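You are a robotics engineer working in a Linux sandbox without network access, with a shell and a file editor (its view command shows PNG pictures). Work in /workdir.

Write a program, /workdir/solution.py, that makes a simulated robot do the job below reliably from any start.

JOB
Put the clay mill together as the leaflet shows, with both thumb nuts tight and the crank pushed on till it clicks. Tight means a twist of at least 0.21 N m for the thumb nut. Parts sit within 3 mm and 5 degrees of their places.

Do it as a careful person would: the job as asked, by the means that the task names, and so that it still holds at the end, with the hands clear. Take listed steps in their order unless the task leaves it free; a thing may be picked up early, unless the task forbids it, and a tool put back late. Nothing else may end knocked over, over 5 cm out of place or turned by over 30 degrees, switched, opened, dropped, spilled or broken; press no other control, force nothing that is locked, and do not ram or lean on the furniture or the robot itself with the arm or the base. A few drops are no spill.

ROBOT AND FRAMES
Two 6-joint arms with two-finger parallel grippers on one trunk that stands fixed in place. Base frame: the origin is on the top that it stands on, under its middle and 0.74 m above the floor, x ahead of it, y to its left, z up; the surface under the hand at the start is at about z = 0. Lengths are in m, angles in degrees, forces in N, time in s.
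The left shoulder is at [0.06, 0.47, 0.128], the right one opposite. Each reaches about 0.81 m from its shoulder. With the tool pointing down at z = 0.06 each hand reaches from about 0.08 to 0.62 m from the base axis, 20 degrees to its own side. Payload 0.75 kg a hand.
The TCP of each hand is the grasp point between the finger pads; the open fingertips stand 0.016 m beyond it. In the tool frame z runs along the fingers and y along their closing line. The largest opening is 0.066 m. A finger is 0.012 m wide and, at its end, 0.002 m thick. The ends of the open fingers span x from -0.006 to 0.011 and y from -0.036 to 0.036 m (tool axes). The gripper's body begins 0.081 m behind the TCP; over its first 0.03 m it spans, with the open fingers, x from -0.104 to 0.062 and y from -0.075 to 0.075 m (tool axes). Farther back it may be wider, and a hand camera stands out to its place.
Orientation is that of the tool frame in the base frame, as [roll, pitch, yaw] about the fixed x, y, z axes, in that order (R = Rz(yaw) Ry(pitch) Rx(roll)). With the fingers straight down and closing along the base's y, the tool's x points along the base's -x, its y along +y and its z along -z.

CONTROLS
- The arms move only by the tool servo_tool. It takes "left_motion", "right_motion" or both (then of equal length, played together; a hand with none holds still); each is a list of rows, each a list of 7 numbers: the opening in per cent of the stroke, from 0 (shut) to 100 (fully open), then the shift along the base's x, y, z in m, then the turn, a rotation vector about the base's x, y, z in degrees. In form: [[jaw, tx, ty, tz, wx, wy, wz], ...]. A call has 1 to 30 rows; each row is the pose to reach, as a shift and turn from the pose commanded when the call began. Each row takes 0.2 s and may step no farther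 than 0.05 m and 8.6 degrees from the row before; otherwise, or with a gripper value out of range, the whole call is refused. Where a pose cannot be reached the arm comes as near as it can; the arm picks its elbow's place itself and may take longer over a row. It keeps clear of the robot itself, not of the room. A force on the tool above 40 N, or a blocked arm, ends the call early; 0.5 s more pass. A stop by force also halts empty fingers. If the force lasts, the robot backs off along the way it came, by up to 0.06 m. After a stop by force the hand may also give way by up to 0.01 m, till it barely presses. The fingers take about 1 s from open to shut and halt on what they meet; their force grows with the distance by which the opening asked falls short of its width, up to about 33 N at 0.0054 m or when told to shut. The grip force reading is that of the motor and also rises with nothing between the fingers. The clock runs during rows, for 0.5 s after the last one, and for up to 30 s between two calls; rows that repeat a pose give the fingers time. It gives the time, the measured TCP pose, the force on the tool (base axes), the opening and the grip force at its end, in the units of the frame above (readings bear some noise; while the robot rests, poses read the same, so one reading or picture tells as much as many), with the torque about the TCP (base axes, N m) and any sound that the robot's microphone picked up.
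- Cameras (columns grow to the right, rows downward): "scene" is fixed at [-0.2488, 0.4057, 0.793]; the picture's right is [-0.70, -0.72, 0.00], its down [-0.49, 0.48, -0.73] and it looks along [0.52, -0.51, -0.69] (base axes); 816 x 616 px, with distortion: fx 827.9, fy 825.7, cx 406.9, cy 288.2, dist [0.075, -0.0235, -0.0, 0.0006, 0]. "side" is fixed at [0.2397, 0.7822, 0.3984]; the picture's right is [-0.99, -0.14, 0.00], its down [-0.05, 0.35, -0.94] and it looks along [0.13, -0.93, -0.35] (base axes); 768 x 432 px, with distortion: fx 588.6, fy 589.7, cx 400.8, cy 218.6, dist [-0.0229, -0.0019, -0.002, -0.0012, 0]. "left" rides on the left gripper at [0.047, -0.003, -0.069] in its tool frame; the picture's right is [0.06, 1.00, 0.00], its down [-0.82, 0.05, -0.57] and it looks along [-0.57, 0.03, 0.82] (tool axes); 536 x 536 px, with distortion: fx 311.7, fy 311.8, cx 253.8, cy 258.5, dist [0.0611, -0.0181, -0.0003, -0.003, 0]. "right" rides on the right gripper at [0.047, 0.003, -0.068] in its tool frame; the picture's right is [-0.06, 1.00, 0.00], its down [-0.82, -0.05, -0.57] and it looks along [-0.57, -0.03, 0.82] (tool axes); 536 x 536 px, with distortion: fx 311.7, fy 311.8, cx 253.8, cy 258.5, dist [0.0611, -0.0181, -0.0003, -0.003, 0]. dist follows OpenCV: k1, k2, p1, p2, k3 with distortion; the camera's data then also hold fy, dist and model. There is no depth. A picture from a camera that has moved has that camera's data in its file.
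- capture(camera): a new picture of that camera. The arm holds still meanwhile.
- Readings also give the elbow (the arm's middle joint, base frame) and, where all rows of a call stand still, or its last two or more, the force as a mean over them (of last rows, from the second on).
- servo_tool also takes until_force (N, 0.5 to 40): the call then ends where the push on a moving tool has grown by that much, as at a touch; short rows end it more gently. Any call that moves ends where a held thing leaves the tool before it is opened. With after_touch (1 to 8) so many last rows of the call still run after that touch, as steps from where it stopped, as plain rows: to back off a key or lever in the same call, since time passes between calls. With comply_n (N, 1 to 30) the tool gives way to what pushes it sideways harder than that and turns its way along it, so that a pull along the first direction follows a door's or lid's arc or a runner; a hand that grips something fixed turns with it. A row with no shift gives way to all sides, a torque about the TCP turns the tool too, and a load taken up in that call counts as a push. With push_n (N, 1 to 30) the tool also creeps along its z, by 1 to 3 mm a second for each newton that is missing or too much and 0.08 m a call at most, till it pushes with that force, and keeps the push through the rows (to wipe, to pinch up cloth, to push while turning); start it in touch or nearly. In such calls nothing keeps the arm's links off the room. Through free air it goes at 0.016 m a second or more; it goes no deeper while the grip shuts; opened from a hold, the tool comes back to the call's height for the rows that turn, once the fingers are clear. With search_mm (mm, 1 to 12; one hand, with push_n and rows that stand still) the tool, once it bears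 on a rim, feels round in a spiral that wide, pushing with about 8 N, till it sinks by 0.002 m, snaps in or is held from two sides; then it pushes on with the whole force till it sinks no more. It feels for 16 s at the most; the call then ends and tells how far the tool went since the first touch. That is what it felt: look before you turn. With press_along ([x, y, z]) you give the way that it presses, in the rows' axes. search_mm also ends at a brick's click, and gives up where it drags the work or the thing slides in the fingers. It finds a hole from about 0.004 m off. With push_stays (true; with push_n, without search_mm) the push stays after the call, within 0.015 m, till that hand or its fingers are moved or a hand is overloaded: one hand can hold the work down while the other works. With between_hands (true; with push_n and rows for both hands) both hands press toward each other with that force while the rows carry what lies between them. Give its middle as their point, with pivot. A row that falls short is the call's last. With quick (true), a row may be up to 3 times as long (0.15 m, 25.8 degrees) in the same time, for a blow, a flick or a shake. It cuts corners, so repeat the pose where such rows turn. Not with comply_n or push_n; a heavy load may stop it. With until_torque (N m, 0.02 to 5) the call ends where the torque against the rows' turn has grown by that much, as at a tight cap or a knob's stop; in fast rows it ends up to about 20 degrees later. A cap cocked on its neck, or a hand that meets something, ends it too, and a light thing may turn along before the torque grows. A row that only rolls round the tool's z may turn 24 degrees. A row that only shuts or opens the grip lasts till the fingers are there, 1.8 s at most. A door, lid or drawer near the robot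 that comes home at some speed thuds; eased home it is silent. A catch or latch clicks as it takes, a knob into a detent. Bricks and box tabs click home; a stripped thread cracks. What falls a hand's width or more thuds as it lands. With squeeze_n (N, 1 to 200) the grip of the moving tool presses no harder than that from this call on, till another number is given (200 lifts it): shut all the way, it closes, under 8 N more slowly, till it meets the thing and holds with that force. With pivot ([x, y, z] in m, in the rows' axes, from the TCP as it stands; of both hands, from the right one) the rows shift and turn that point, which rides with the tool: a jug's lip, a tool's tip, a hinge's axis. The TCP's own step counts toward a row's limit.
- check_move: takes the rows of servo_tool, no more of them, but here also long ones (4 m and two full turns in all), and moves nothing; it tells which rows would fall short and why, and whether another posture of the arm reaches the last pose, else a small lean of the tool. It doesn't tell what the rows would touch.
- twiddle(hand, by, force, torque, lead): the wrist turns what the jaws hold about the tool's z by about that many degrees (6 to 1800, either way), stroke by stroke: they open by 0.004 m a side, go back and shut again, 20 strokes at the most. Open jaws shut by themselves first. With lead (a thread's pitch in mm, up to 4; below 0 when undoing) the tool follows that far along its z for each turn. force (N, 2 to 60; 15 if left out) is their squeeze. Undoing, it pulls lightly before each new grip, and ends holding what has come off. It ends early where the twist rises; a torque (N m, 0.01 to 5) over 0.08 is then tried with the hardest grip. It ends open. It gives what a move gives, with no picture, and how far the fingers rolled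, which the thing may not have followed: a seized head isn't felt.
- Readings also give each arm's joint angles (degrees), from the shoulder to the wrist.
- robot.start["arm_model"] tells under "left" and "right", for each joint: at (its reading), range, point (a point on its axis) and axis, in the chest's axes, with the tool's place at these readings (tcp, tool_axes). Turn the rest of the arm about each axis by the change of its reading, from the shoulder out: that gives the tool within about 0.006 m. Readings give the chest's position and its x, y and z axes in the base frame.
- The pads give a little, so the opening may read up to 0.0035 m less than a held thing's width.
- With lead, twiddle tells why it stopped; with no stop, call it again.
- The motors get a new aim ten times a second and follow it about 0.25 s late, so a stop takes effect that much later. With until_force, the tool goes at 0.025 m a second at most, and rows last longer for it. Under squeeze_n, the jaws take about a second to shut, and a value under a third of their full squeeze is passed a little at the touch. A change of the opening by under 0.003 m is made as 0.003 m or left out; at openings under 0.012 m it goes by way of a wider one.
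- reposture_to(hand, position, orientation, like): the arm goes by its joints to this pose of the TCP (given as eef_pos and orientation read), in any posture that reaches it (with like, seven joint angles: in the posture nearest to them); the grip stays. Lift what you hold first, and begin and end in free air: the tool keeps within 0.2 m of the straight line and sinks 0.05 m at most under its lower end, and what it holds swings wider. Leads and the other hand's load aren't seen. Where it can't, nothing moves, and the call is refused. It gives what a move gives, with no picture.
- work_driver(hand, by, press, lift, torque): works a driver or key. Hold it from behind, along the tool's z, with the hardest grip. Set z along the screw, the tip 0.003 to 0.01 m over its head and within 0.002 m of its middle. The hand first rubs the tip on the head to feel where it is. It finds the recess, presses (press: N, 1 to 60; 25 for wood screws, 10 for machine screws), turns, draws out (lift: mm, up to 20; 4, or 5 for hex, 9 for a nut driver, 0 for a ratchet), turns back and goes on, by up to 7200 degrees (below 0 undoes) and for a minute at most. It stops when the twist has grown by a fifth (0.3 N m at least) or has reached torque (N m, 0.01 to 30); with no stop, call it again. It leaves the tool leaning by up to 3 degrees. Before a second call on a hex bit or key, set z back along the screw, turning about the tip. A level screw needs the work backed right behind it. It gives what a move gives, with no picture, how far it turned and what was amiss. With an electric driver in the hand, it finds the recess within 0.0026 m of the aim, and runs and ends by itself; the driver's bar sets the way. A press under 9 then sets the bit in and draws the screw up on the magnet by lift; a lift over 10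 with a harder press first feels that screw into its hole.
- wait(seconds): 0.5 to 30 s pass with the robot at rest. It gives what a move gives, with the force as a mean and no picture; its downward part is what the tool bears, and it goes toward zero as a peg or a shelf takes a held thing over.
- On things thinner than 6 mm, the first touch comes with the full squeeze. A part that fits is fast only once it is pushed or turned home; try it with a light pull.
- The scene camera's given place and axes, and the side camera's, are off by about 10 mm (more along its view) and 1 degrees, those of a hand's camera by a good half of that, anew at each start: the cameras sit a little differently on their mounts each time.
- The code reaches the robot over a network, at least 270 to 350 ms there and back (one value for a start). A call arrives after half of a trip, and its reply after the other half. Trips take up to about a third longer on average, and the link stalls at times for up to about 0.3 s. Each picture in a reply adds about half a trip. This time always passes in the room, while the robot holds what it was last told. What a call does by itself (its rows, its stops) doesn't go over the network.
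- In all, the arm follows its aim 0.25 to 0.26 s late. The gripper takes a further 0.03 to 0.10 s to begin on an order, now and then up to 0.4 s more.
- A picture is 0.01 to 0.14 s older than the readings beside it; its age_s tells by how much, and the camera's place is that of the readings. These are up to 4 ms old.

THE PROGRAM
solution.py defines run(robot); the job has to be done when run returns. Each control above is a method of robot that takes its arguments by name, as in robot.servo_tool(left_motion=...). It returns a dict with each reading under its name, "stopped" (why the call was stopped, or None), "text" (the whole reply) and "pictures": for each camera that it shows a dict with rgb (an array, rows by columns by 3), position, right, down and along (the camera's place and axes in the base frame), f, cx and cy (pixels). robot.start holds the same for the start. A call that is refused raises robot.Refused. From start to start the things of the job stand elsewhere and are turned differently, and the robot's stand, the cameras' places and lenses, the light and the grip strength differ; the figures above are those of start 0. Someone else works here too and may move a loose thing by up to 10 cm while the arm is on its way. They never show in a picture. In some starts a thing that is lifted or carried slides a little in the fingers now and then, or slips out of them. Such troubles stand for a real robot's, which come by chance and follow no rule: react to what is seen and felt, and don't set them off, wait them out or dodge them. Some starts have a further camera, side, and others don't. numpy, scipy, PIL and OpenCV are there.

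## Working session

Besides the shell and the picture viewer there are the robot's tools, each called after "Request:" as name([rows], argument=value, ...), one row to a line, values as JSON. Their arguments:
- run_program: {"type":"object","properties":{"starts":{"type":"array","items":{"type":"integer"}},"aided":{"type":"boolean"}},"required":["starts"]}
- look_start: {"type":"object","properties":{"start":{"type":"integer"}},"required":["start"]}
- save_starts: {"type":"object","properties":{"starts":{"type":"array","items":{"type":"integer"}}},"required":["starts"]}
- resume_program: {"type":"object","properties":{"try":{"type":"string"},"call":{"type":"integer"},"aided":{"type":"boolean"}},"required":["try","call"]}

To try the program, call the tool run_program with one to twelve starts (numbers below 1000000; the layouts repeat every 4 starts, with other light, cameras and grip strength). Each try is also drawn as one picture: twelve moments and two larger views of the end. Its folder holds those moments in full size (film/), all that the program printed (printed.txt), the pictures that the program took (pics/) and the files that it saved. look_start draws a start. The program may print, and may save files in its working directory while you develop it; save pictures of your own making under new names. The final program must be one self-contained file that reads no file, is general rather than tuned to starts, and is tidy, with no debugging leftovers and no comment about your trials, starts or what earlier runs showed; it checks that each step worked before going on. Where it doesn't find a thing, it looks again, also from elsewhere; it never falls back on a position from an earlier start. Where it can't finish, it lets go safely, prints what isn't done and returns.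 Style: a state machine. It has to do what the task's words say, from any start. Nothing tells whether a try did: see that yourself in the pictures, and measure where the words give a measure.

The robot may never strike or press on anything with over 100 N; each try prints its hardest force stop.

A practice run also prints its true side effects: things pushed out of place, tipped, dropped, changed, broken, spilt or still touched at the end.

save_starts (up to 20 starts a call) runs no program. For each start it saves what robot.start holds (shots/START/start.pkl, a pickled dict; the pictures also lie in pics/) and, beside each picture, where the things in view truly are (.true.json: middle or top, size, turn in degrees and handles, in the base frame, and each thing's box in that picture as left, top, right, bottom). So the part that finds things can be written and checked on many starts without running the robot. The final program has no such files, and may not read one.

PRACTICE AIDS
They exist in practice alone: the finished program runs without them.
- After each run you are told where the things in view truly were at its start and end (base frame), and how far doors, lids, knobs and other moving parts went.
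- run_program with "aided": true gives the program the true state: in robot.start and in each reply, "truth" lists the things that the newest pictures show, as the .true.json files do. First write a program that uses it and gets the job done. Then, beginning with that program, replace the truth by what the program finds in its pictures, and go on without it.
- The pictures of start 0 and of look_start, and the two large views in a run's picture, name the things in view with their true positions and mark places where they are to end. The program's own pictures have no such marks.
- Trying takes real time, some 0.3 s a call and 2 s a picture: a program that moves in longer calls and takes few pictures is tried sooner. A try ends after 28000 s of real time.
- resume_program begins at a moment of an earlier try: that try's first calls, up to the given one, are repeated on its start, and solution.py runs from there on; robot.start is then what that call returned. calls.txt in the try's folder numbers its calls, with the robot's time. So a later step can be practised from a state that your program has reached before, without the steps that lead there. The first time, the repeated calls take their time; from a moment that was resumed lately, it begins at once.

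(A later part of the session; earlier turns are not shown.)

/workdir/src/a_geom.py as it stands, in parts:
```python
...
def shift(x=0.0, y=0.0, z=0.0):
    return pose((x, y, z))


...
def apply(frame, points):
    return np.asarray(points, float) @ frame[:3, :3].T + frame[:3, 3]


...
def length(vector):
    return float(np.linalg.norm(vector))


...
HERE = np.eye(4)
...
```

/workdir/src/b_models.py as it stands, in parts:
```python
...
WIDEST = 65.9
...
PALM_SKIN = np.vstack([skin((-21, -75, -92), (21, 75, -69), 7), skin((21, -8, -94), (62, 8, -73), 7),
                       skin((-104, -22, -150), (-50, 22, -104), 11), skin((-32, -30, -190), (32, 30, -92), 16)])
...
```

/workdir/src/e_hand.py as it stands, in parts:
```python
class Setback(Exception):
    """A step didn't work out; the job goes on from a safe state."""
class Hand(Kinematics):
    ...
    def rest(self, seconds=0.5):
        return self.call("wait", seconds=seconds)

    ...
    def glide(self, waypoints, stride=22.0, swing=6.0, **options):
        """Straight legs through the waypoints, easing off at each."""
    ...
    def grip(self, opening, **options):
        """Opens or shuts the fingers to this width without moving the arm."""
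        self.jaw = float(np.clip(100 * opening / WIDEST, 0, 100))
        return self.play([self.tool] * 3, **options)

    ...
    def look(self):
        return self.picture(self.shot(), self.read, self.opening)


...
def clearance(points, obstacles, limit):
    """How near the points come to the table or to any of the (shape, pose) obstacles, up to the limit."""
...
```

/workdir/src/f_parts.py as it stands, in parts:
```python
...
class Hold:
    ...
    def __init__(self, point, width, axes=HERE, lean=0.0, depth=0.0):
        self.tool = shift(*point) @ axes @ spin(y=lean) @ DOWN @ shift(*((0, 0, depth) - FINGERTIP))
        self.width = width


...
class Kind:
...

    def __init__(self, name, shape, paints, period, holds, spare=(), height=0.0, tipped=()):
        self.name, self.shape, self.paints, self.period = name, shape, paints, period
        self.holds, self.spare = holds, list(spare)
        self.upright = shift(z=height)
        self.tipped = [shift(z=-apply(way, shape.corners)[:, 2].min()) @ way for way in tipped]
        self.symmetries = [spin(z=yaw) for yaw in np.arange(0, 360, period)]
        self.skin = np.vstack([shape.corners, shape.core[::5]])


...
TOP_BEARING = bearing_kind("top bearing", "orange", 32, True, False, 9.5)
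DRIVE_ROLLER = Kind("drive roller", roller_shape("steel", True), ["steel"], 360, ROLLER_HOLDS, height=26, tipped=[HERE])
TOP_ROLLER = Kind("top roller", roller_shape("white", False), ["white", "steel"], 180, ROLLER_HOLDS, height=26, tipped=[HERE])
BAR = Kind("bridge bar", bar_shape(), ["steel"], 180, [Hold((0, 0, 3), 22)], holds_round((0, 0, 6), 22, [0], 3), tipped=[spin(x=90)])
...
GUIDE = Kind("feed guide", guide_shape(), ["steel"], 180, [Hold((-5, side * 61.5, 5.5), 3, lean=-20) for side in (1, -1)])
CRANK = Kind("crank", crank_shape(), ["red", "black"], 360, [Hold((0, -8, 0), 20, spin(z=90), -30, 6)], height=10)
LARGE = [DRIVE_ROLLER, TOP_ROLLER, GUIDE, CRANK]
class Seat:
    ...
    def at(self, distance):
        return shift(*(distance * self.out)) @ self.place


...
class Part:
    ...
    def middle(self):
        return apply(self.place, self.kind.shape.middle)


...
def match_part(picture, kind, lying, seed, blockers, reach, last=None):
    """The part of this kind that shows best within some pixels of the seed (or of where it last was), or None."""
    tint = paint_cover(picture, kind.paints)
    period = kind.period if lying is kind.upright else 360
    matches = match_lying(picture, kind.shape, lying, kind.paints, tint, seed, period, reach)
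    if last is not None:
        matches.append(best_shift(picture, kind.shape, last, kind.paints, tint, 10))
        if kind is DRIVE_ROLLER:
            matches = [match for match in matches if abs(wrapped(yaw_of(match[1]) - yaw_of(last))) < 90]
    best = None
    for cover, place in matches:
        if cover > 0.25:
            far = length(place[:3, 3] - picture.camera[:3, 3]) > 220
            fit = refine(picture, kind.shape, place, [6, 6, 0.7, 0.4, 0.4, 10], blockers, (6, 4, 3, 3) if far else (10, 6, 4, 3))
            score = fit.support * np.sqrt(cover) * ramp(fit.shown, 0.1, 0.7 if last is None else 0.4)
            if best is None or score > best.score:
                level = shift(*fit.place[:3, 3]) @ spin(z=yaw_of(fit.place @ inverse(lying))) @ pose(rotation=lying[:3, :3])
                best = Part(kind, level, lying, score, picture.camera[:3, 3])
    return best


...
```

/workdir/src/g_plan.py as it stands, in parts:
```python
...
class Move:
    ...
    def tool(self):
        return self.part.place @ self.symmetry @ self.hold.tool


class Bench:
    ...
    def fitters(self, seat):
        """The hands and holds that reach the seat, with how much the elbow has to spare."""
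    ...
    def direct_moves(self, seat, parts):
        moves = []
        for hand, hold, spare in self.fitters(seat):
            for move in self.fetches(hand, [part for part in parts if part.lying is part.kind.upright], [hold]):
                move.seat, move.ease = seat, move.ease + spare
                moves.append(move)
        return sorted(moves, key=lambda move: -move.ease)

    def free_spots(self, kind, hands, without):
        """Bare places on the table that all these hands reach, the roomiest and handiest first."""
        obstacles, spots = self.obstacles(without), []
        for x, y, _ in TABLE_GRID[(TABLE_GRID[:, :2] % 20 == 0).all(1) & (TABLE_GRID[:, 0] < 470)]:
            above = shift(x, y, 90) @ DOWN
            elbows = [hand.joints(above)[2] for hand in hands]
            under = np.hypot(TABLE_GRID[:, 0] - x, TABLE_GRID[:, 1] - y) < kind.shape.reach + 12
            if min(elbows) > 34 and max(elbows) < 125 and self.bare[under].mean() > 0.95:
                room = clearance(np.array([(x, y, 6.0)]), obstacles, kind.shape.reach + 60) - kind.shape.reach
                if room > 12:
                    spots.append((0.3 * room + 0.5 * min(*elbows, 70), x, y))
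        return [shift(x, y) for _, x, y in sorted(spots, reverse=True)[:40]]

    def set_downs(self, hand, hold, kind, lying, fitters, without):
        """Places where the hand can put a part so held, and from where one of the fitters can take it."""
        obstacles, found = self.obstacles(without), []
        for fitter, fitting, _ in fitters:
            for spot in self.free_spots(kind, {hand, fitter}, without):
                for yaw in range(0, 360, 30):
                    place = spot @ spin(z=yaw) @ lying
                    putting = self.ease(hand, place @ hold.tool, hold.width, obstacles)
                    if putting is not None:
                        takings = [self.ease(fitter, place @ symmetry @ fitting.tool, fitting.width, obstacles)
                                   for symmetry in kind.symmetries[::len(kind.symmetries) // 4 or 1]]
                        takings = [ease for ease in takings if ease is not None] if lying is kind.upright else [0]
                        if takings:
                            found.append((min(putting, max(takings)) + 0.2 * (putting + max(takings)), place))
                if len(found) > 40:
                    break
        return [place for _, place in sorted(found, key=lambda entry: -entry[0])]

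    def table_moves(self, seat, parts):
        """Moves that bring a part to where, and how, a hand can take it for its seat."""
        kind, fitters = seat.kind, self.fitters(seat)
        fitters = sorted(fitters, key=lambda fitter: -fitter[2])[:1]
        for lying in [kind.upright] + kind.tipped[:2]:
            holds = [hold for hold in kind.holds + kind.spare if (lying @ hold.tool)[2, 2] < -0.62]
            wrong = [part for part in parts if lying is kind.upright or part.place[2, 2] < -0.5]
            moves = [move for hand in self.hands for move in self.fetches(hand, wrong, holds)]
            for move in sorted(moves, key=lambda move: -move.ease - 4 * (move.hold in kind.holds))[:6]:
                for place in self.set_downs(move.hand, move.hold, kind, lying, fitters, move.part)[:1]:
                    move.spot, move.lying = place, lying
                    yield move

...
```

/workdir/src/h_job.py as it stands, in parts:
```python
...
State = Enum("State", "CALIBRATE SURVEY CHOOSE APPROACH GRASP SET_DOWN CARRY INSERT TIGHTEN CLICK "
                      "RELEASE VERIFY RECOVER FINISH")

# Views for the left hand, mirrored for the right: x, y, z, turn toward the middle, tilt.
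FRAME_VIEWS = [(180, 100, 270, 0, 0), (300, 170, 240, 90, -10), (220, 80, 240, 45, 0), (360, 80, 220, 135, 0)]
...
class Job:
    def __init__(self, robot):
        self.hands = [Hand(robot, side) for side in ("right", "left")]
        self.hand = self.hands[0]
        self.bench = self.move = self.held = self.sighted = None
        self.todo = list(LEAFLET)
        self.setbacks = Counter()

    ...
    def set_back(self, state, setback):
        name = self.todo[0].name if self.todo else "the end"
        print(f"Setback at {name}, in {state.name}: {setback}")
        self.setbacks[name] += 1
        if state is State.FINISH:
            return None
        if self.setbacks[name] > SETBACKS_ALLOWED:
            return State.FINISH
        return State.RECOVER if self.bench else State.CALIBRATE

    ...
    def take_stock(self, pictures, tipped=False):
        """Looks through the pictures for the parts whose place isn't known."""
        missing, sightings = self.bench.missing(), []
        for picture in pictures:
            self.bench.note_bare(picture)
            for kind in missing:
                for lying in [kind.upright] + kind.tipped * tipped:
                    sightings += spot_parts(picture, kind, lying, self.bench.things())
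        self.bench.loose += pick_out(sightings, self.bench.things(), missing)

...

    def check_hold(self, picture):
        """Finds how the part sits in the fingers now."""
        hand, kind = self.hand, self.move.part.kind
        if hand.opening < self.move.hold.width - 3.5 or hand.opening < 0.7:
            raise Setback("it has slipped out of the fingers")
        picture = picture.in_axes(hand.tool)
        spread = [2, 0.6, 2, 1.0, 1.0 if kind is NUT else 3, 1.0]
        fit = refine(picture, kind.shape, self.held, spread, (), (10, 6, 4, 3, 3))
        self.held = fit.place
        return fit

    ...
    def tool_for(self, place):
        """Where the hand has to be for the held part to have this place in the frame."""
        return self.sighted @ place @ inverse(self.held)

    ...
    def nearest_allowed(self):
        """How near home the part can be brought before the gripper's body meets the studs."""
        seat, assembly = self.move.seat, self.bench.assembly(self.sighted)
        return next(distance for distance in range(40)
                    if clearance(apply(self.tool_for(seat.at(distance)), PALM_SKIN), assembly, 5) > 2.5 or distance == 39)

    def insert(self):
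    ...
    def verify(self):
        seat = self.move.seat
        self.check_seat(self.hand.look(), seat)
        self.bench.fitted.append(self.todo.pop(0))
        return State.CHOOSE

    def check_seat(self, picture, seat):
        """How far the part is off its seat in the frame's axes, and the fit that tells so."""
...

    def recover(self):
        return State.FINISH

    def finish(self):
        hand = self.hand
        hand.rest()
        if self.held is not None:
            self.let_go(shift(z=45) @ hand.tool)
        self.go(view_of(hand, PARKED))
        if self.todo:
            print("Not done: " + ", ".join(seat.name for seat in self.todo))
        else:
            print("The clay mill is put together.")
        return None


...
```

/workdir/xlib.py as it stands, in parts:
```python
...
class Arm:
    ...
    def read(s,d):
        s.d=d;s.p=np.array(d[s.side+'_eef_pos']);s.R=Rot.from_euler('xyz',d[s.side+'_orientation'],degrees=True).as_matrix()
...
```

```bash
            extra=[l for l in d['text'].split('\n') if not l.startswith(('time','left_','right_','chest','taken')) and 'allow a turn' not in l and 'so far' not in l]
            if name!='check_move' and (extra or d.get('stopped')): say('   !![%d %s]'%(s.n,name),extra or d.get('stopped'))
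            if name=='check_move' and 'would fall short' in d['text']: say('   !!check',d['text'][-200:].replace('\n',' '))
            return d
        return f
DBG=open('debug.txt','w')
def say(*a): print(*a,file=DBG,flush=True)
_print=print
def print(*a,**k):
    _print(*a,**k)
    if 'file' not in k: _print('PRINT',*a,file=DBG,flush=True)
def r2(x): return round(float(x),2)
def wrap(cls,name,after):
    f=getattr(cls,name)
    def g(self,*a,**k):
        t=time.process_time();o=f(self,*a,**k)
        try: after(self,o,time.process_time()-t,*a,**k)
        except Exception: say(traceback.format_exc())
        return o
    setattr(cls,name,g)
def snap(job,state):
    "the job's state in plain data, for resume and offline work"
    mv=job.move;b=job.bench;K=KINDS
    ly=lambda k,l:[i for i,x in enumerate([k.upright]+k.tipped) if x is l][0]
    pp=lambda p:(K.index(p.kind),p.place,ly(p.kind,p.lying),p.score,p.eye)
    d=dict(state=state.name,n=R.n,hands=[(h.errors,h.mount,h.told,h.wood,h.jaw,h.shoulder) for h in job.hands],hand=job.hands.index(job.hand),frame=b.frame,bare=b.bare,
       loose=[pp(p) for p in b.loose],fitted=[LEAFLET.index(s) for s in b.fitted],todo=[LEAFLET.index(s) for s in job.todo],
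       plain={k:v for k,v in vars(job).items() if isinstance(v,(np.ndarray,float,int,bool,type(None))) and k not in('move','bench')})
    if mv:
        k=mv.part.kind;d['move']=(job.hands.index(mv.hand),pp(mv.part),b.loose.index(mv.part) if mv.part in b.loose else None,mv.symmetry,(k.holds+k.spare).index(mv.hold),mv.seat and LEAFLET.index(mv.seat),mv.spot,ly(k,mv.lying) if mv.spot is not None else None)
    pickle.dump(d,SNAP);SNAP.flush()
def restore(job,d):
    K=KINDS;ly=lambda k,i:([k.upright]+k.tipped)[i]
    pp=lambda t:Part(K[t[0]],t[1],ly(K[t[0]],t[2]),t[3],t[4])
    for h,(h.errors,h.mount,h.told,h.wood,h.jaw,h.shoulder) in zip(job.hands,d['hands']): pass
    job.hand=job.hands[d['hand']];b=job.bench=Bench(job.hands,d['frame']);b.bare=d['bare'];b.loose=[pp(t) for t in d['loose']]
    b.fitted=[LEAFLET[i] for i in d['fitted']];job.todo=[LEAFLET[i] for i in d['todo']];vars(job).update(d['plain'])
    if 'move' in d:
        h,p,i,sym,ho,se,spot,l=d['move'];p=pp(p) if i is None else b.loose[i];k=p.kind
        job.move=Move(job.hands[h],p,sym,(k.holds+k.spare)[ho],0);job.move.seat=None if se is None else LEAFLET[se];job.move.spot=spot
        if l is not None: job.move.lying=ly(k,l)
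    return State[d['state']]
def snaps(path):
    f=open(path,'rb');L=[]
    while True:
        try: L.append(pickle.load(f))
        except EOFError: return L
KINDS=list(dict.fromkeys(s.kind for s in LEAFLET))
def hook(state):
    f=getattr(Job,state.name.lower())
    def g(self):
        if self.bench: snap(self,state)
        say('%s n=%d t=%.0f %s %s'%(state.name,R.n,R.t,self.todo[0].name if self.todo else '',self.hand.side));return f(self)
    setattr(Job,state.name.lower(),g)
def off(j):
    s=j.move.seat;return difference(inverse(j.sighted)@j.hand.tool@j.held,s.place)
def instrument():
    for st in State: hook(st)
    wrap(Job,'take_stock',lambda j,o,t,*a:say('  stock %.0fs'%t,j.bench.frame[:2,3],r2(yaw_of(j.bench.frame)),'missing',[k.name for k in j.bench.missing()],'; '.join('%s %s %d %.2f%s'%(p.kind.name[:8],p.middle[:2].round(),yaw_of(p.place),p.score,'' if p.lying is p.kind.upright else ' TIPPED') for p in j.bench.loose)))
    wrap(Job,'choose',lambda j,o,t:o is State.APPROACH and say('  chose %.1fs'%t,j.move.hand.side,j.move.part.middle.round(),'ease',r2(j.move.ease),'lean',r2(np.degrees(np.arccos(-j.move.tool[2,2].clip(-1,1)))),'yaw',round(yaw_of(j.move.tool@DOWN)),'w',j.move.hold.width,'spot',None if j.move.spot is None else j.move.spot[:2,3]))
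    wrap(Job,'find_again',lambda j,o,t:say('  again',R.fn,o,j.move.part.middle,r2(yaw_of(j.move.part.place)),'score',LAST.get('score')))
    wrap(Job,'check_hold',lambda j,o,t,*a:say('  hold',R.fn,r2(o.support),r2(o.shown),'open',r2(j.hand.opening),difference(j.held,inverse(j.move.hold.tool))))
    wrap(Job,'sight',lambda j,o,t:say('  sight',r2(o.support),r2(o.shown),'frame',difference(j.sighted@j.move.seat.place,j.bench.frame@j.move.seat.place),'off',off(j)))
    wrap(Job,'line_up',lambda j,o,t,x:say('  lined',x,off(j),j.hand.force))
    wrap(Job,'feed',lambda j,o,t,home,out,idle,goal,force,p:say('  feed to',r2(goal),'->',r2(o),'n',R.n,difference(j.hand.tool@j.held,home),'F',j.hand.force-idle))
    wrap(Job,'check_seat',lambda j,o,t,*a:say('  seat',R.fn,o[0],r2(o[1].support),r2(o[1].shown)))
    if hasattr(Job,'roll'): wrap(Job,'roll',lambda j,o,t,a,*b,**k:say('  roll',round(a),o,'j6',r2(j.hand.joints(j.hand.tool)[5]),off(j)[:3],j.hand.force,j.hand.reply[j.hand.side+'_wrist_torque'],r2(j.hand.opening)))
    global match_part
    mp=match_part
    def match_part(*a):
        o=mp(*a);LAST['score']=o and r2(o.score);return o
LAST={}
RESUME=None
def run(robot):
    global R,SNAP
    R=Log(robot);SNAP=open('snap.pkl','wb');instrument()
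    try:
        if RESUME:
            d=[d for d in snaps('/workdir/runs/%s/snap.pkl'%RESUME[0]) if d['n']==RESUME[1]][-1];R.n=d['n']
            if 'left' not in R.start.get('pictures',{}) or 'right' not in R.start.get('pictures',{}) or 'arm_model' not in R.start:
                st=pickle.load(open('/workdir/shots/0/start.pkl','rb'));R.start={**st,**{k:v for k,v in R.start.items() if k!='pictures'}}
                if 'left_eef_pos' not in robot.start: R.start.update({k:v for k,v in robot.wait(seconds=0.5).items() if k!='pictures'})
            job=Job(R);st=restore(job,d)
            (globals().get('experiment') or Job.run)(job,st)
        else: Job(R).run()
    except Exception: print(traceback.format_exc())
    print('calls',R.n,'time',R.t,'cpu',round(time.process_time()))
E
cat > mk.sh <<'E'
#!/bin/bash
# mk.sh [extra python line]: dev build
cd /workdir; cat src/[a-h]_*.py dev2.py > solution.py; [ -n "$1" ] && echo "$1" >> solution.py; [ -n "$2" ] && cat "$2" >> solution.py; python -m py_compile solution.py
E
chmod +x mk.sh; sed -i 's/\[a-f\]_/[a-h]_/' lib.py; ./mk.sh
cat > t7.py <<'E'
from lib import *
class Rb: pass
def bench_for(run):
    E,M,F,wood,told=pickle.load(open('/workdir/t1.pkl','rb'))[run];st,shots=load_run(run);r=Rb();r.start=st;J=Job(r)
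    for h in J.hands: i=['left','right'].index(h.side);h.errors=E[i];h.mount=M[i]
    B=J.bench=Bench(J.hands,F)
    for p in pictures008(run): B.note_bare(p)
    for n,T in truths(run):
        k=[s.kind for s in LEAFLET if s.kind.name==n][0];B.loose.append(Part(k,T,k.upright,1,T[:3,3]))
    return J,B
if __name__=='__main__':
  for run in ['runs/008_start%s'%a for a in sys.argv[1:]]:
    J,B=bench_for(run);print(run,B.frame[:2,3],B.bare.mean())
    for seat in LEAFLET:
        for it in range(3):
            t=time.time();m=next(B.moves(seat),None)
            if m is None: print(seat.name,'NONE',[(h.side,round(s)) for h,_,s in B.fitters(seat)]);break
            B.take_up(m.part)
            print(seat.name,m.hand.side,m.part.middle[:2].round(),'ease %.0f lean %.0f yaw %.0f w %.0f'%(m.ease,np.degrees(np.arccos(-m.tool[2,2].clip(-1,1))),yaw_of(m.tool@DOWN),m.hold.width),'%.1fs'%(time.time()-t),end=' ')
            if m.seat:
                T=B.frame@seat.place@m.hold.tool;print('clear',[round(clearance(apply(shift(*g)@T,P),B.assembly(),30),1) for g in ((0,0,0),seat.gate) for P in (hand_points(m.hold.width+12),PALM_SKIN)],m.hand.joints(T).round());break
            print('->',m.spot[:2,3],round(yaw_of(m.spot)));B.loose.append(Part(seat.kind,m.spot,m.lying,1,m.spot[:3,3]))
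        B.fitted.append(seat)
E
python t7.py 0 > v/o0.txt 2>&1 & python t7.py 2 > v/o1.txt 2>&1; wait; cat v/o0.txt v/o1.txt | sed 's/np.float64//g'
```

```text
runs/008_start0 [ 284.82 -109.61] 0.7624501127884782
brass bearing (right) right [176.  42.] ease 36 lean 0 yaw 3 w 27 0.0s clear [(-1.4), (-1.4), 30, 30] [ 50.   7. 111.   1.  64.  50.]
brass bearing (left) right [252.  93.] ease 4 lean 15 yaw 77 w 36 0.9s -> [ 120. -160.] -30
brass bearing (left) right [ 120. -160.] ease 27 lean 0 yaw 150 w 27 0.0s clear [(-1.4), (-1.4), 30, 30] [62. 31. 73.  1. 77. 62.]
drive roller right [ 224. -400.] ease 36 lean 0 yaw 123 w 36 0.0s clear [(15.7), (15.7), 30, 30] [ 57.  18.  94.   1.  69. -32.]
middle bearing (right) left [202. 146.] ease 15 lean 0 yaw -21 w 27 1.3s -> [140.  20.] 0
middle bearing (right) right [140.  20.] ease 36 lean 0 yaw 0 w 27 0.0s clear [(8.8), (20.0), 30, 30] [ 50.   4. 107.   1.  71.  50.]
middle bearing (left) right [275.  46.] ease 12 lean 0 yaw 94 w 36 1.0s -> [ 120. -180.] -60
middle bearing (left) right [ 120. -180.] ease 27 lean 0 yaw 120 w 27 0.0s clear [(8.8), (20.0), 30, 30] [62. 30. 69.  1. 83. 62.]
top roller right [ 286. -347.] ease 36 lean 0 yaw -57 w 36 0.0s clear [(19.8), 30, 30, 30] [ 57.  16.  90.   1.  76. -32.]
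top bearing (right) left [360.  93.] ease 14 lean 0 yaw 3 w 27 1.1s -> [140.  20.] 0
top bearing (right) right [140.  20.] ease 36 lean 0 yaw 0 w 27 0.0s clear [(4.4), 30, 30, 30] [ 50.   2. 103.   1.  77.  50.]
top bearing (left) left [222. 229.] ease 14 lean 0 yaw 25 w 27 0.9s -> [140.  20.] 0
top bearing (left) right [140.  20.] ease 26 lean 0 yaw 0 w 27 0.0s clear [(4.4), 30, 30, 30] [62. 29. 64.  1. 89. 62.]
bridge bar (right) right [407. -39.] ease 36 lean 0 yaw 29 w 22 0.0s clear [(3.9), 30, (21.0), 30] [ 50.   1. 101.   1.  79.  50.]
bridge bar (left) left [446.  63.] ease 14 lean 15 yaw -26 w 22 0.9s -> [140.  60.] -120
bridge bar (left) right [140.  60.] ease 29 lean 0 yaw 60 w 22 0.0s clear [(3.9), 30, (21.0), 30] [62. 29. 61.  1. 92. 62.]
thumb nut (right) left [362. 146.] ease 16 lean 0 yaw -52 w 28 2.0s -> [140.  40.] 0
thumb nut (right) right [140.  40.] ease 37 lean 0 yaw 45 w 28 0.1s clear [(9.0), 30, (21.0), 30] [ 53.  -2. 102.   1.  81.  53.]
thumb nut (left) left [507. 219.] ease 11 lean 15 yaw -148 w 28 1.6s -> [160.  40.] -90
thumb nut (left) right [160.  40.] ease 31 lean 0 yaw 75 w 28 0.1s clear [(9.0), 30, (21.0), 30] [64. 26. 63.  1. 92. 65.]
feed guide right [ 405. -466.] ease 35 lean 20 yaw 3 w 3 0.0s clear [(5.5), (21.6), 30, 30] [ 75.  18.  92. -20.  68.  84.]
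crank right [ 435. -275.] ease 31 lean 30 yaw 96 w 20 0.0s clear [(9.0), 30, (25.5), 30] [ 32.  -6. 132.  39.  45. -83.]
runs/008_start2 [281.4  -10.28] 0.8094742321707444
brass bearing (right) left [114. 137.] ease 15 lean 0 yaw -39 w 27 1.4s -> [140. -40.] 0
brass bearing (right) right [140. -40.] ease 34 lean 0 yaw 0 w 27 0.0s clear [(-1.4), (-1.4), 30, 30] [58. 20. 92.  3. 68. 61.]
brass bearing (left) left [192. 131.] ease 30 lean 0 yaw 159 w 27 0.0s clear [(-1.4), (-1.4), 30, 30] [-60.  23.  86.  -2.  71. -59.]
drive roller right [ 119. -240.] ease 29 lean 0 yaw 95 w 36 0.0s clear [(15.7), (15.7), 30, 30] [ 63.  34.  68.   3.  78. -24.]
middle bearing (right) left [211. 235.] ease 15 lean 0 yaw -14 w 27 1.3s -> [140. -40.] 0
middle bearing (right) right [140. -40.] ease 33 lean 0 yaw 0 w 27 0.0s clear [(8.8), (20.0), 30, 30] [58. 17. 88.  3. 74. 61.]
middle bearing (left) left [307. 167.] ease 25 lean 0 yaw -13 w 27 0.0s clear [(8.8), (20.0), 30, 30] [-60.  21.  82.  -2.  77. -59.]
top roller right [ 199. -222.] ease 29 lean 0 yaw 95 w 36 0.0s clear [(19.8), 30, 30, 30] [ 63.  32.  63.   3.  84. -24.]
top bearing (right) left [296. 310.] ease 15 lean 0 yaw -4 w 27 1.2s -> [140. -40.] 0
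top bearing (right) right [140. -40.] ease 33 lean 0 yaw 0 w 27 0.0s clear [(4.4), 30, 30, 30] [58. 16. 83.  3. 80. 61.]
top bearing (left) left [165. 321.] ease 32 lean 0 yaw -3 w 27 0.0s clear [(4.4), 30, 30, 30] [-60.  20.  78.  -2.  83. -59.]
bridge bar (right) left [382. 236.] ease 14 lean 0 yaw 29 w 22 1.1s -> [140. -40.] 0
bridge bar (right) right [140. -40.] ease 34 lean 0 yaw 0 w 22 0.0s clear [(3.9), 30, (21.0), 30] [58. 16. 81.  3. 83. 61.]
bridge bar (left) left [419.  72.] ease 32 lean 0 yaw 35 w 22 0.0s clear [(3.9), 30, (21.0), 30] [-60.  19.  76.  -2.  85. -59.]
thumb nut (right) left [362. 369.] ease 16 lean 0 yaw -18 w 28 2.1s -> [140. -40.] 0
thumb nut (right) right [140. -40.] ease 36 lean 0 yaw 45 w 28 0.1s clear [(9.0), 30, (21.0), 30] [61. 13. 83.  3. 84. 64.]
thumb nut (left) left [460. 203.] ease 35 lean 0 yaw -58 w 28 0.0s clear [(9.0), 30, (21.0), 30] [-62.  17.  77.  -2.  86. -62.]
feed guide right [ 440. -340.] ease 35 lean 20 yaw 30 w 3 0.0s clear [(5.5), (21.6), 30, 30] [ 75.  13.  98. -19.  65.  86.]
crank right [ 501. -158.] ease 28 lean 30 yaw 91 w 20 0.0s clear [(9.0), 30, (25.5), 30] [ 47.   4. 120.  36.  38. -64.]
```

Request:
run_program(starts=[1], aided=true)

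```text
start 1: the program ran to its end; ended at 579 s after 226 calls; force stops 0; side effects: none; picture: runs/011_start1/film.png
truly, at the start (base frame, m): brass bearing middle [0.15, 0.116, 0.011], turned -64.0 degrees; middle bearing middle [0.221, 0.222, 0.019], turned -113.0 degrees; top bearing middle [0.286, 0.373, 0.016], turned -80.0 degrees; bridge bar middle [0.412, 0.182, 0.006], turned -65.0 degrees; brass bearing middle [0.279, 0.148, 0.011], turned -116.0 degrees; middle bearing middle [0.296, 0.226, 0.019], turned -101.0 degrees; top bearing middle [0.226, 0.311, 0.016], turned -86.0 degrees; bridge bar middle [0.379, 0.242, 0.006], turned -78.0 degrees; drive roller middle [0.199, -0.317, 0.026], turned -14.0 degrees; top roller middle [0.281, -0.327, 0.026], turned 166.0 degrees; feed guide middle [0.447, -0.34, 0.009], turned -85.0 degrees; thumb nut middle [0.345, 0.298, 0.007], turned -67.0 degrees; thumb nut middle [0.432, 0.317, 0.007], turned -96.0 degrees; crank middle [0.436, -0.129, 0.01], turned -12.0 degrees; roller rest middle [0.241, -0.317, 0.014], turned -104.0 degrees; header sign middle [0.225, -0.695, 0.044], turned 0.0 degrees
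truly, at the end (base frame, m): brass bearing middle [0.28, -0.092, 0.061], turned -91.0 degrees; middle bearing middle [0.221, 0.222, 0.019], turned -113.0 degrees; top bearing middle [0.286, 0.373, 0.016], turned -80.0 degrees; bridge bar middle [0.412, 0.182, 0.006], turned -65.0 degrees; brass bearing middle [0.438, 0.424, 0.011], turned -120.0 degrees; middle bearing middle [0.296, 0.226, 0.019], turned -101.0 degrees; top bearing middle [0.226, 0.311, 0.016], turned -86.0 degrees; bridge bar middle [0.379, 0.242, 0.006], turned -78.0 degrees; drive roller middle [0.199, -0.317, 0.026], turned -14.0 degrees; top roller middle [0.281, -0.327, 0.026], turned 166.0 degrees; feed guide middle [0.447, -0.34, 0.009], turned -85.0 degrees; thumb nut middle [0.345, 0.298, 0.007], turned -67.0 degrees; thumb nut middle [0.432, 0.317, 0.007], turned -96.0 degrees; crank middle [0.436, -0.129, 0.01], turned -12.0 degrees; pegged heart middle [0.284, 0.501, 0.016], turned -92.0 degrees; pegged bear middle [0.23, 0.501, 0.016], turned -84.0 degrees
Setback at brass bearing (left), in GRASP: the left arm stopped on its way: stopped in row 7 (left hand): the held thing left the tool; the commanded pose is now the measured one
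Not done: brass bearing (left), drive roller, middle bearing (right), middle bearing (left), top roller, top bearing (right), top bearing (left), bridge bar (right), bridge bar (left), thumb nut (right), thumb nut (left), feed guide, crank
calls 226 time 578.9 cpu 54
```

```bash
cd /workdir; cat runs/011_start1/debug.txt | cut -c1-420; ls runs/011_start1/pics | grep png | tail -5
```

```text
CALIBRATE n=0 t=0 brass bearing (right) right
  stock 43s [274.38 -11.7 ] -0.66 missing [] feed gui [ 438. -344.] 4 0.89; crank [ 429. -133.] -12 0.87; top roll [ 272. -329.] 165 0.84; drive ro [ 190. -319.] -14 0.73; thumb nu [342. 297.] 0 0.95; thumb nu [429. 314.] 0 0.94; top bear [223. 310.] 3 0.93; top bear [285. 372.] 9 0.92; brass be [146. 114.] 25 0.91; brass be [275. 147.] 152 0.87; bridge b [376. 239.] 11 0.83; middle b [292. 225.] 168 0.80; bridge b [
CHOOSE n=68 t=145 brass bearing (right) left
  chose 1.5s left [146. 114.  11.] ease 12.96 lean 0.0 yaw 26 w 27 spot [140. -20.]
APPROACH n=69 t=145 brass bearing (right) left
  again 093_left None [145.94 114.52  10.12] 25.72 score 0.66
GRASP n=73 t=184 brass bearing (right) left
  again 097_left None [145.95 114.3   10.38] 25.57 score 0.66
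  hold 109_left 0.73 0.89 open 26.5 [ 0.48  0.04 -0.78 -0.28  0.21  0.24]
SET_DOWN n=86 t=215 brass bearing (right) left
  hold 112_left 0.71 0.9 open 26.5 [ 0.54 -0.02 -0.99 -0.26  0.06  0.23]
  feed to -1.0 -> 1.25 n 99 [ 0.9  -0.83  1.25 -0.63  0.01 -0.18] F [-1.   6.   4.3]
CHOOSE n=104 t=262 brass bearing (right) left
  chose 0.1s right [141. -21.  11.] ease 33.79 lean 0.0 yaw 0 w 27 spot None
APPROACH n=108 t=272 brass bearing (right) right
  again 139_right None [140.97 -19.65  10.15] 0.35 score 0.73
GRASP n=112 t=281 brass bearing (right) right
  again 146_right None [140.9  -19.75  10.62] -0.0 score 0.72
  hold 158_right 0.82 0.91 open 26.5 [-0.36  0.26 -1.06 -0.29  0.19  0.17]
CARRY n=128 t=325 brass bearing (right) right
  hold 164_right 0.93 0.91 open 26.5 [-0.35  0.25 -0.96 -0.29  0.19  0.1 ]
  sight 0.92 0.38 frame [-0.14  0.07  0.61  0.01  0.15  0.05] off [  0.67  -1.1  132.7   -0.02  -0.14  -0.01]
INSERT n=137 t=350 brass bearing (right) right
  hold 174_right 0.92 0.91 open 26.5 [-0.34  0.24 -1.   -0.27  0.13  0.17]
  sight 0.88 0.26 frame [0.03 0.04 0.22 0.02 0.02 0.06] off [-0.55 -0.31 94.79 -0.29  0.16 -0.16]
  lined (0, 0) [-0.02 -0.05 96.19 -0.11  0.09  0.27] [ 1.4  3.  -1.3]
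  feed to 87.9 -> 85.49 n 147 [ 0.21 -0.12 85.49  0.27 -0.13  0.07] F [-1.6 -3.5 -0.4]
  feed to 21.3 -> 19.55 n 160 [ 0.22  0.13 19.55  0.95 -0.47 -0.04] F [ 0.5 -0.2  1.4]
RELEASE n=160 t=425 brass bearing (right) right
VERIFY n=165 t=437 brass bearing (right) right
  seat 201_right [ 0.11  0.1  -1.5  -0.01  0.17 -0.42] 0.73 0.64
CHOOSE n=166 t=437 brass bearing (left) right
  chose 0.7s left [275. 147.  11.] ease 12.49 lean 0.0 yaw 63 w 35.8 spot [440. 420.]
APPROACH n=170 t=445 brass bearing (left) left
  again 210_left None [274.76 146.19  10.47] 152.76 score 0.67
GRASP n=174 t=453 brass bearing (left) left
  again 213_left None [274.64 145.86  10.74] 152.82 score 0.64
  hold 225_left 0.73 0.93 open 35.5 [-0.33  0.17  0.03 -0.47 -0.08  0.41]
SET_DOWN n=188 t=488 brass bearing (left) left
  hold 231_left 0.7 0.93 open 35.5 [-0.37  0.05  0.11 -0.31 -0.27  0.59]
  feed to -1.0 -> -0.66 n 197 [-1.45 -0.04 -0.66 -0.04  0.12 -0.25] F [-0.7  0.7  4.6]
CHOOSE n=202 t=520 brass bearing (left) left
  chose 0.0s left [438. 420.  11.] ease 33.04 lean 0.0 yaw -30 w 27 spot None
APPROACH n=203 t=520 brass bearing (left) left
  again 245_left None [437.88 420.13  10.62] -30.13 score 0.7
GRASP n=206 t=527 brass bearing (left) left
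  again 248_left None [437.96 419.95  10.64] -30.17 score 0.67
   !![219 servo_tool] ['stopped in row 7 (left hand): the held thing left the tool; the commanded pose is now the measured one']
PRINT Setback at brass bearing (left), in GRASP: the left arm stopped on its way: stopped in row 7 (left hand): the held thing left the tool; the commanded pose is now the measured one
RECOVER n=219 t=564 brass bearing (left) left
FINISH n=219 t=564 brass bearing (left) left
PRINT Not done: brass bearing (left), drive roller, middle bearing (right), middle bearing (left), top roller, top bearing (right), top bearing (left), bridge bar (right), bridge bar (left), thumb nut (right), thumb nut (left), feed guide, crank
PRINT calls 226 time 578.9 cpu 54
213_left.png
225_left.png
231_left.png
245_left.png
248_left.png
```

```bash
cd /workdir; export OPENBLAS_NUM_THREADS=1; cat > rep.py <<'E'
def rep(f,*pairs):
    s=open('/workdir/'+f).read()
    for a,b in zip(pairs[::2],pairs[1::2]):
        assert s.count(a)==1,(s.count(a),a)
        s=s.replace(a,b)
    open('/workdir/'+f,'w').write(s)
def cut(f,a,b,new):
    s=open('/workdir/'+f).read();assert s.count(a)==1,(s.count(a),a);i=s.index(a);j=s.index(b,i) if b else len(s)
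    open('/workdir/'+f,'w').write(s[:i]+new+s[j:])
E
python - <<'E'
from rep import *
rep('src/f_parts.py','''    def __init__(self, name, shape, paints, period, holds, spare=(), height=0.0, tipped=()):''','''    def __init__(self, name, shape, paints, period, holds, spare=(), tipped=(), raised=None):''',
'''        self.upright = shift(z=height)
        self.tipped = [shift(z=-apply(way, shape.corners)[:, 2].min()) @ way for way in tipped]
''','''        self.upright, *self.tipped = [shift(z=-apply(way, shape.corners)[:, 2].min()) @ way for way in (HERE, *tipped)]
        self.lyings = [shift(z=raised)] * bool(raised) + [self.upright] + self.tipped if raised else [self.upright] + self.tipped
''','ROLLER_HOLDS, height=26, tipped=[HERE])\nTOP','ROLLER_HOLDS, raised=26)\nTOP','ROLLER_HOLDS, height=26, tipped=[HERE])\nBAR','ROLLER_HOLDS, raised=26)\nBAR',', height=10)',')',
'kind.period if lying is kind.upright else 360','kind.period if lying[2, 2] > 0.9 else 360')
rep('src/f_parts.py','[shift(z=raised)] * bool(raised) + [self.upright] + self.tipped if raised else [self.upright] + self.tipped','([shift(z=raised)] if raised else []) + [self.upright] + self.tipped')
rep('src/g_plan.py','if part.lying is part.kind.upright], [hold])','if part.place[2, 2] > 0.9], [hold])',
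'def free_spots(self, kind, hands, without):','def free_spots(self, hands, part):',
'''        obstacles, spots = self.obstacles(without), []
''','''        kind, obstacles, spots = part.kind, self.obstacles(part), []
''','spots.append((0.3 * room + 0.5 * min(*elbows, 70), x, y))','''detour = length(part.middle[:2] - (x, y)) + length(self.frame[:2, 3] - (x, y))
                    spots.append((0.3 * room + 0.5 * min(*elbows, 70) - 0.02 * detour, x, y))''',
'def set_downs(self, hand, hold, kind, lying, fitters, without):','def set_downs(self, move, lying, fitters):',
'''        obstacles, found = self.obstacles(without), []
''','''        hand, hold, kind = move.hand, move.hold, move.part.kind
        obstacles, found = self.obstacles(move.part), []
''','self.free_spots(kind, {hand, fitter}, without)','self.free_spots({hand, fitter}, move.part)',
'''        for fitter, fitting, _ in fitters:
''','''        for fitter, fitting, _ in sorted(fitters, key=lambda entry: -entry[2])[:1]:
''','''        fitters = sorted(fitters, key=lambda fitter: -fitter[2])[:1]
''','','self.set_downs(move.hand, move.hold, kind, lying, fitters, move.part)','self.set_downs(move, lying, fitters)')
rep('src/h_job.py','for lying in [kind.upright] + kind.tipped * tipped:','for lying in kind.lyings if tipped else kind.lyings[:1]:',
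'''        self.setbacks[name] += 1
''','''        self.setbacks[name] += 1
        self.failed_in = state if state is not State.RECOVER else self.failed_in
''','self.bench = self.move = self.held = self.sighted = None','self.bench = self.move = self.held = self.sighted = self.idle = self.failed_in = None',
'''        return next(distance for distance in range(40)
                    if clearance(apply(self.tool_for(seat.at(distance)), PALM_SKIN), assembly, 5) > 2.5 or distance == 39)
''','''        return next((distance for distance in range(30)
                     if clearance(apply(self.tool_for(seat.at(distance)), PALM_SKIN - (0, 0, 9)), assembly, 5) > 2.5), 30)
''','''        self.check_seat(self.hand.look(), seat)
''','''        miss, fit = self.check_seat(self.hand.look(), seat)
        if fit.support < 0.3:
            raise Setback("it isn't in its seat")
''')
cut('src/h_job.py','    def recover(self):','    def finish(self):','''    def withdraw(self):
        """Takes the hand, and what it holds, back out the way it came."""
        hand = self.hand
        if self.failed_in in AT_THE_SEAT:
            seat = self.move.seat
            home = self.sighted @ seat.place @ self.move.hold.tool
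            out = self.sighted[:3, :3] @ seat.out
            way = max(seat.entry + 10 - (hand.tool[:3, 3] - home[:3, 3]) @ out, 0)
            hand.glide([shift(*(way * out)) @ hand.tool], 8)
            hand.glide([shift(*(self.sighted[:3, :3] @ (seat.gate - (seat.entry + 10) * seat.out))) @ hand.tool], 8)
        elif hand.tool[2, 3] < 90:
            hand.glide([shift(z=90 - hand.tool[2, 3]) @ hand.tool], 10)

    def recover(self):
        hand, move = self.hand, self.move
        hand.rest()
        if move is None or self.failed_in in (State.SURVEY, State.CHOOSE):
            return State.CHOOSE
        self.bench.failures[move.hand, move.hold, id(move.symmetry)] += 1
        mounted = self.failed_in in (State.TIGHTEN, State.CLICK, State.RELEASE)
        if self.held is not None and not mounted and self.still_holding():
            self.withdraw()
            move.seat, move.lying = None, move.part.kind.upright
            places = self.bench.set_downs(move, move.lying, self.bench.fitters(self.todo[0]))
            if not places:
                return State.FINISH
            move.spot = places[0]
            return State.SET_DOWN
        self.held = None
        hand.grip(min(move.hold.width + 12, WIDEST))
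        self.withdraw()
        return State.VERIFY if mounted or self.failed_in is State.INSERT else State.CHOOSE

''')
rep('src/h_job.py','''# Views for the left''','''AT_THE_SEAT = (State.INSERT, State.TIGHTEN, State.CLICK, State.RELEASE)

# Views for the left''','''        if hand.opening < self.move.hold.width - 3.5 or hand.opening < 0.7:
''','''        if not self.still_holding():
''','''    def check_hold(self''','''    def still_holding(self):
        return self.hand.jaw == 0 and self.hand.opening > max(0.7, self.move.hold.width - 3.5)

    def check_hold(self''')
rep('dev2.py','enumerate([k.upright]+k.tipped)','enumerate(k.lyings)','([k.upright]+k.tipped)[i]','k.lyings[i]',"'' if p.lying is p.kind.upright else","'' if p.lying is p.kind.lyings[0] else")
rep('t7.py','k.upright,1,T','k.lyings[0],1,T')
E
./mk.sh
```

```text
(no output)
```

Request:
run_program(starts=[1,2], aided=true)

```text
start 1: the program ran to its end; ended at 548 s after 212 calls; force stops 0; side effects: none; picture: runs/012_start1/film.png
truly, at the start (base frame, m): brass bearing middle [0.15, 0.116, 0.011], turned -64.0 degrees; middle bearing middle [0.221, 0.222, 0.019], turned -113.0 degrees; top bearing middle [0.286, 0.373, 0.016], turned -80.0 degrees; bridge bar middle [0.412, 0.182, 0.006], turned -65.0 degrees; brass bearing middle [0.279, 0.148, 0.011], turned -116.0 degrees; middle bearing middle [0.296, 0.226, 0.019], turned -101.0 degrees; top bearing middle [0.226, 0.311, 0.016], turned -86.0 degrees; bridge bar middle [0.379, 0.242, 0.006], turned -78.0 degrees; drive roller middle [0.199, -0.317, 0.026], turned -14.0 degrees; top roller middle [0.281, -0.327, 0.026], turned 166.0 degrees; feed guide middle [0.447, -0.34, 0.009], turned -85.0 degrees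; thumb nut middle [0.345, 0.298, 0.007], turned -67.0 degrees; thumb nut middle [0.432, 0.317, 0.007], turned -96.0 degrees; crank middle [0.436, -0.129, 0.01], turned -12.0 degrees; roller rest middle [0.241, -0.317, 0.014], turned -104.0 degrees; header sign middle [0.225, -0.695, 0.044], turned 0.0 degrees
truly, at the end (base frame, m): brass bearing middle [0.28, -0.092, 0.061], turned -90.0 degrees; middle bearing middle [0.221, 0.222, 0.019], turned -113.0 degrees; top bearing middle [0.286, 0.373, 0.016], turned -80.0 degrees; bridge bar middle [0.412, 0.182, 0.006], turned -65.0 degrees; brass bearing middle [0.292, 0.17, 0.011], turned -121.0 degrees; middle bearing middle [0.296, 0.226, 0.019], turned -101.0 degrees; top bearing middle [0.226, 0.311, 0.016], turned -86.0 degrees; bridge bar middle [0.379, 0.242, 0.006], turned -78.0 degrees; drive roller middle [0.199, -0.317, 0.026], turned -14.0 degrees; top roller middle [0.281, -0.327, 0.026], turned 166.0 degrees; feed guide middle [0.447, -0.34, 0.009], turned -85.0 degrees; thumb nut middle [0.345, 0.298, 0.007], turned -67.0 degrees; thumb nut middle [0.432, 0.317, 0.007], turned -96.0 degrees; crank middle [0.436, -0.129, 0.01], turned -12.0 degrees; pegged heart middle [0.284, 0.501, 0.016], turned -92.0 degrees; pegged bear middle [0.23, 0.501, 0.016], turned -84.0 degrees
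Setback at brass bearing (left), in SET_DOWN: there is no clear way
Setback at brass bearing (left), in SET_DOWN: there is no clear way
Setback at brass bearing (left), in SET_DOWN: there is no clear way
Setback at brass bearing (left), in SET_DOWN: there is no clear way
Setback at brass bearing (left), in SET_DOWN: there is no clear way
Setback at brass bearing (left), in SET_DOWN: there is no clear way
Setback at brass bearing (left), in SET_DOWN: there is no clear way
Setback at brass bearing (left), in SET_DOWN: there is no clear way
Setback at brass bearing (left), in SET_DOWN: there is no clear way
Setback at brass bearing (left), in SET_DOWN: there is no clear way
Setback at brass bearing (left), in SET_DOWN: there is no clear way
Not done: brass bearing (left), drive roller, middle bearing (right), middle bearing (left), top roller, top bearing (right), top bearing (left), bridge bar (right), bridge bar (left), thumb nut (right), thumb nut (left), feed guide, crank
calls 212 time 548.2 cpu 73

start 2: the program ran to its end; ended at 285 s after 110 calls; force stops 0; side effects: none; picture: runs/012_start2/film.png
truly, at the start (base frame, m): brass bearing middle [0.114, 0.137, 0.011], turned -129.0 degrees; middle bearing middle [0.307, 0.167, 0.019], turned -103.0 degrees; top bearing middle [0.165, 0.321, 0.016], turned -93.0 degrees; bridge bar middle [0.419, 0.072, 0.006], turned -55.0 degrees; brass bearing middle [0.192, 0.131, 0.011], turned -111.0 degrees; middle bearing middle [0.211, 0.235, 0.019], turned -104.0 degrees; top bearing middle [0.296, 0.31, 0.016], turned -94.0 degrees; bridge bar middle [0.382, 0.236, 0.006], turned -61.0 degrees; drive roller middle [0.119, -0.24, 0.026], turned 5.0 degrees; top roller middle [0.199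, -0.222, 0.026], turned -175.0 degrees; feed guide middle [0.44, -0.34, 0.009], turned -60.0 degrees; thumb nut middle [0.46, 0.203, 0.007], turned -88.0 degrees; thumb nut middle [0.362, 0.369, 0.007], turned -123.0 degrees; crank middle [0.501, -0.158, 0.01], turned 1.0 degrees; pegged star middle [0.343, 0.501, 0.016], turned -97.0 degrees; pegged heart middle [0.284, 0.501, 0.016], turned -92.0 degrees
truly, at the end (base frame, m): brass bearing middle [0.112, 0.134, 0.011], turned -128.0 degrees; middle bearing middle [0.307, 0.167, 0.019], turned -103.0 degrees; top bearing middle [0.165, 0.321, 0.016], turned -93.0 degrees; bridge bar middle [0.419, 0.072, 0.006], turned -55.0 degrees; brass bearing middle [0.192, 0.131, 0.011], turned -111.0 degrees; middle bearing middle [0.211, 0.235, 0.019], turned -104.0 degrees; top bearing middle [0.296, 0.31, 0.016], turned -94.0 degrees; bridge bar middle [0.382, 0.236, 0.006], turned -61.0 degrees; drive roller middle [0.119, -0.24, 0.026], turned 5.0 degrees; top roller middle [0.199, -0.222, 0.026], turned -175.0 degrees; feed guide middle [0.44, -0.34, 0.009], turned -60.0 degrees; thumb nut middle [0.46, 0.203, 0.007], turned -88.0 degrees; thumb nut middle [0.362, 0.369, 0.007], turned -123.0 degrees; crank middle [0.501, -0.158, 0.01], turned 1.0 degrees; pegged heart middle [0.284, 0.501, 0.016], turned -92.0 degrees; pegged bear middle [0.23, 0.501, 0.016], turned -84.0 degrees
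Setback at brass bearing (right), in SET_DOWN: there is no clear way
Setback at brass bearing (right), in SET_DOWN: there is no clear way
Setback at brass bearing (right), in SET_DOWN: there is no clear way
Setback at brass bearing (right), in SET_DOWN: there is no clear way
Setback at brass bearing (right), in SET_DOWN: there is no clear way
Setback at brass bearing (right), in SET_DOWN: there is no clear way
Setback at brass bearing (right), in SET_DOWN: there is no clear way
Setback at brass bearing (right), in SET_DOWN: there is no clear way
Setback at brass bearing (right), in SET_DOWN: there is no clear way
Setback at brass bearing (right), in SET_DOWN: there is no clear way
Setback at brass bearing (right), in SET_DOWN: there is no clear way
Not done: brass bearing (right), brass bearing (left), drive roller, middle bearing (right), middle bearing (left), top roller, top bearing (right), top bearing (left), bridge bar (right), bridge bar (left), thumb nut (right), thumb nut (left), feed guide, crank
calls 110 time 285.1 cpu 58
```

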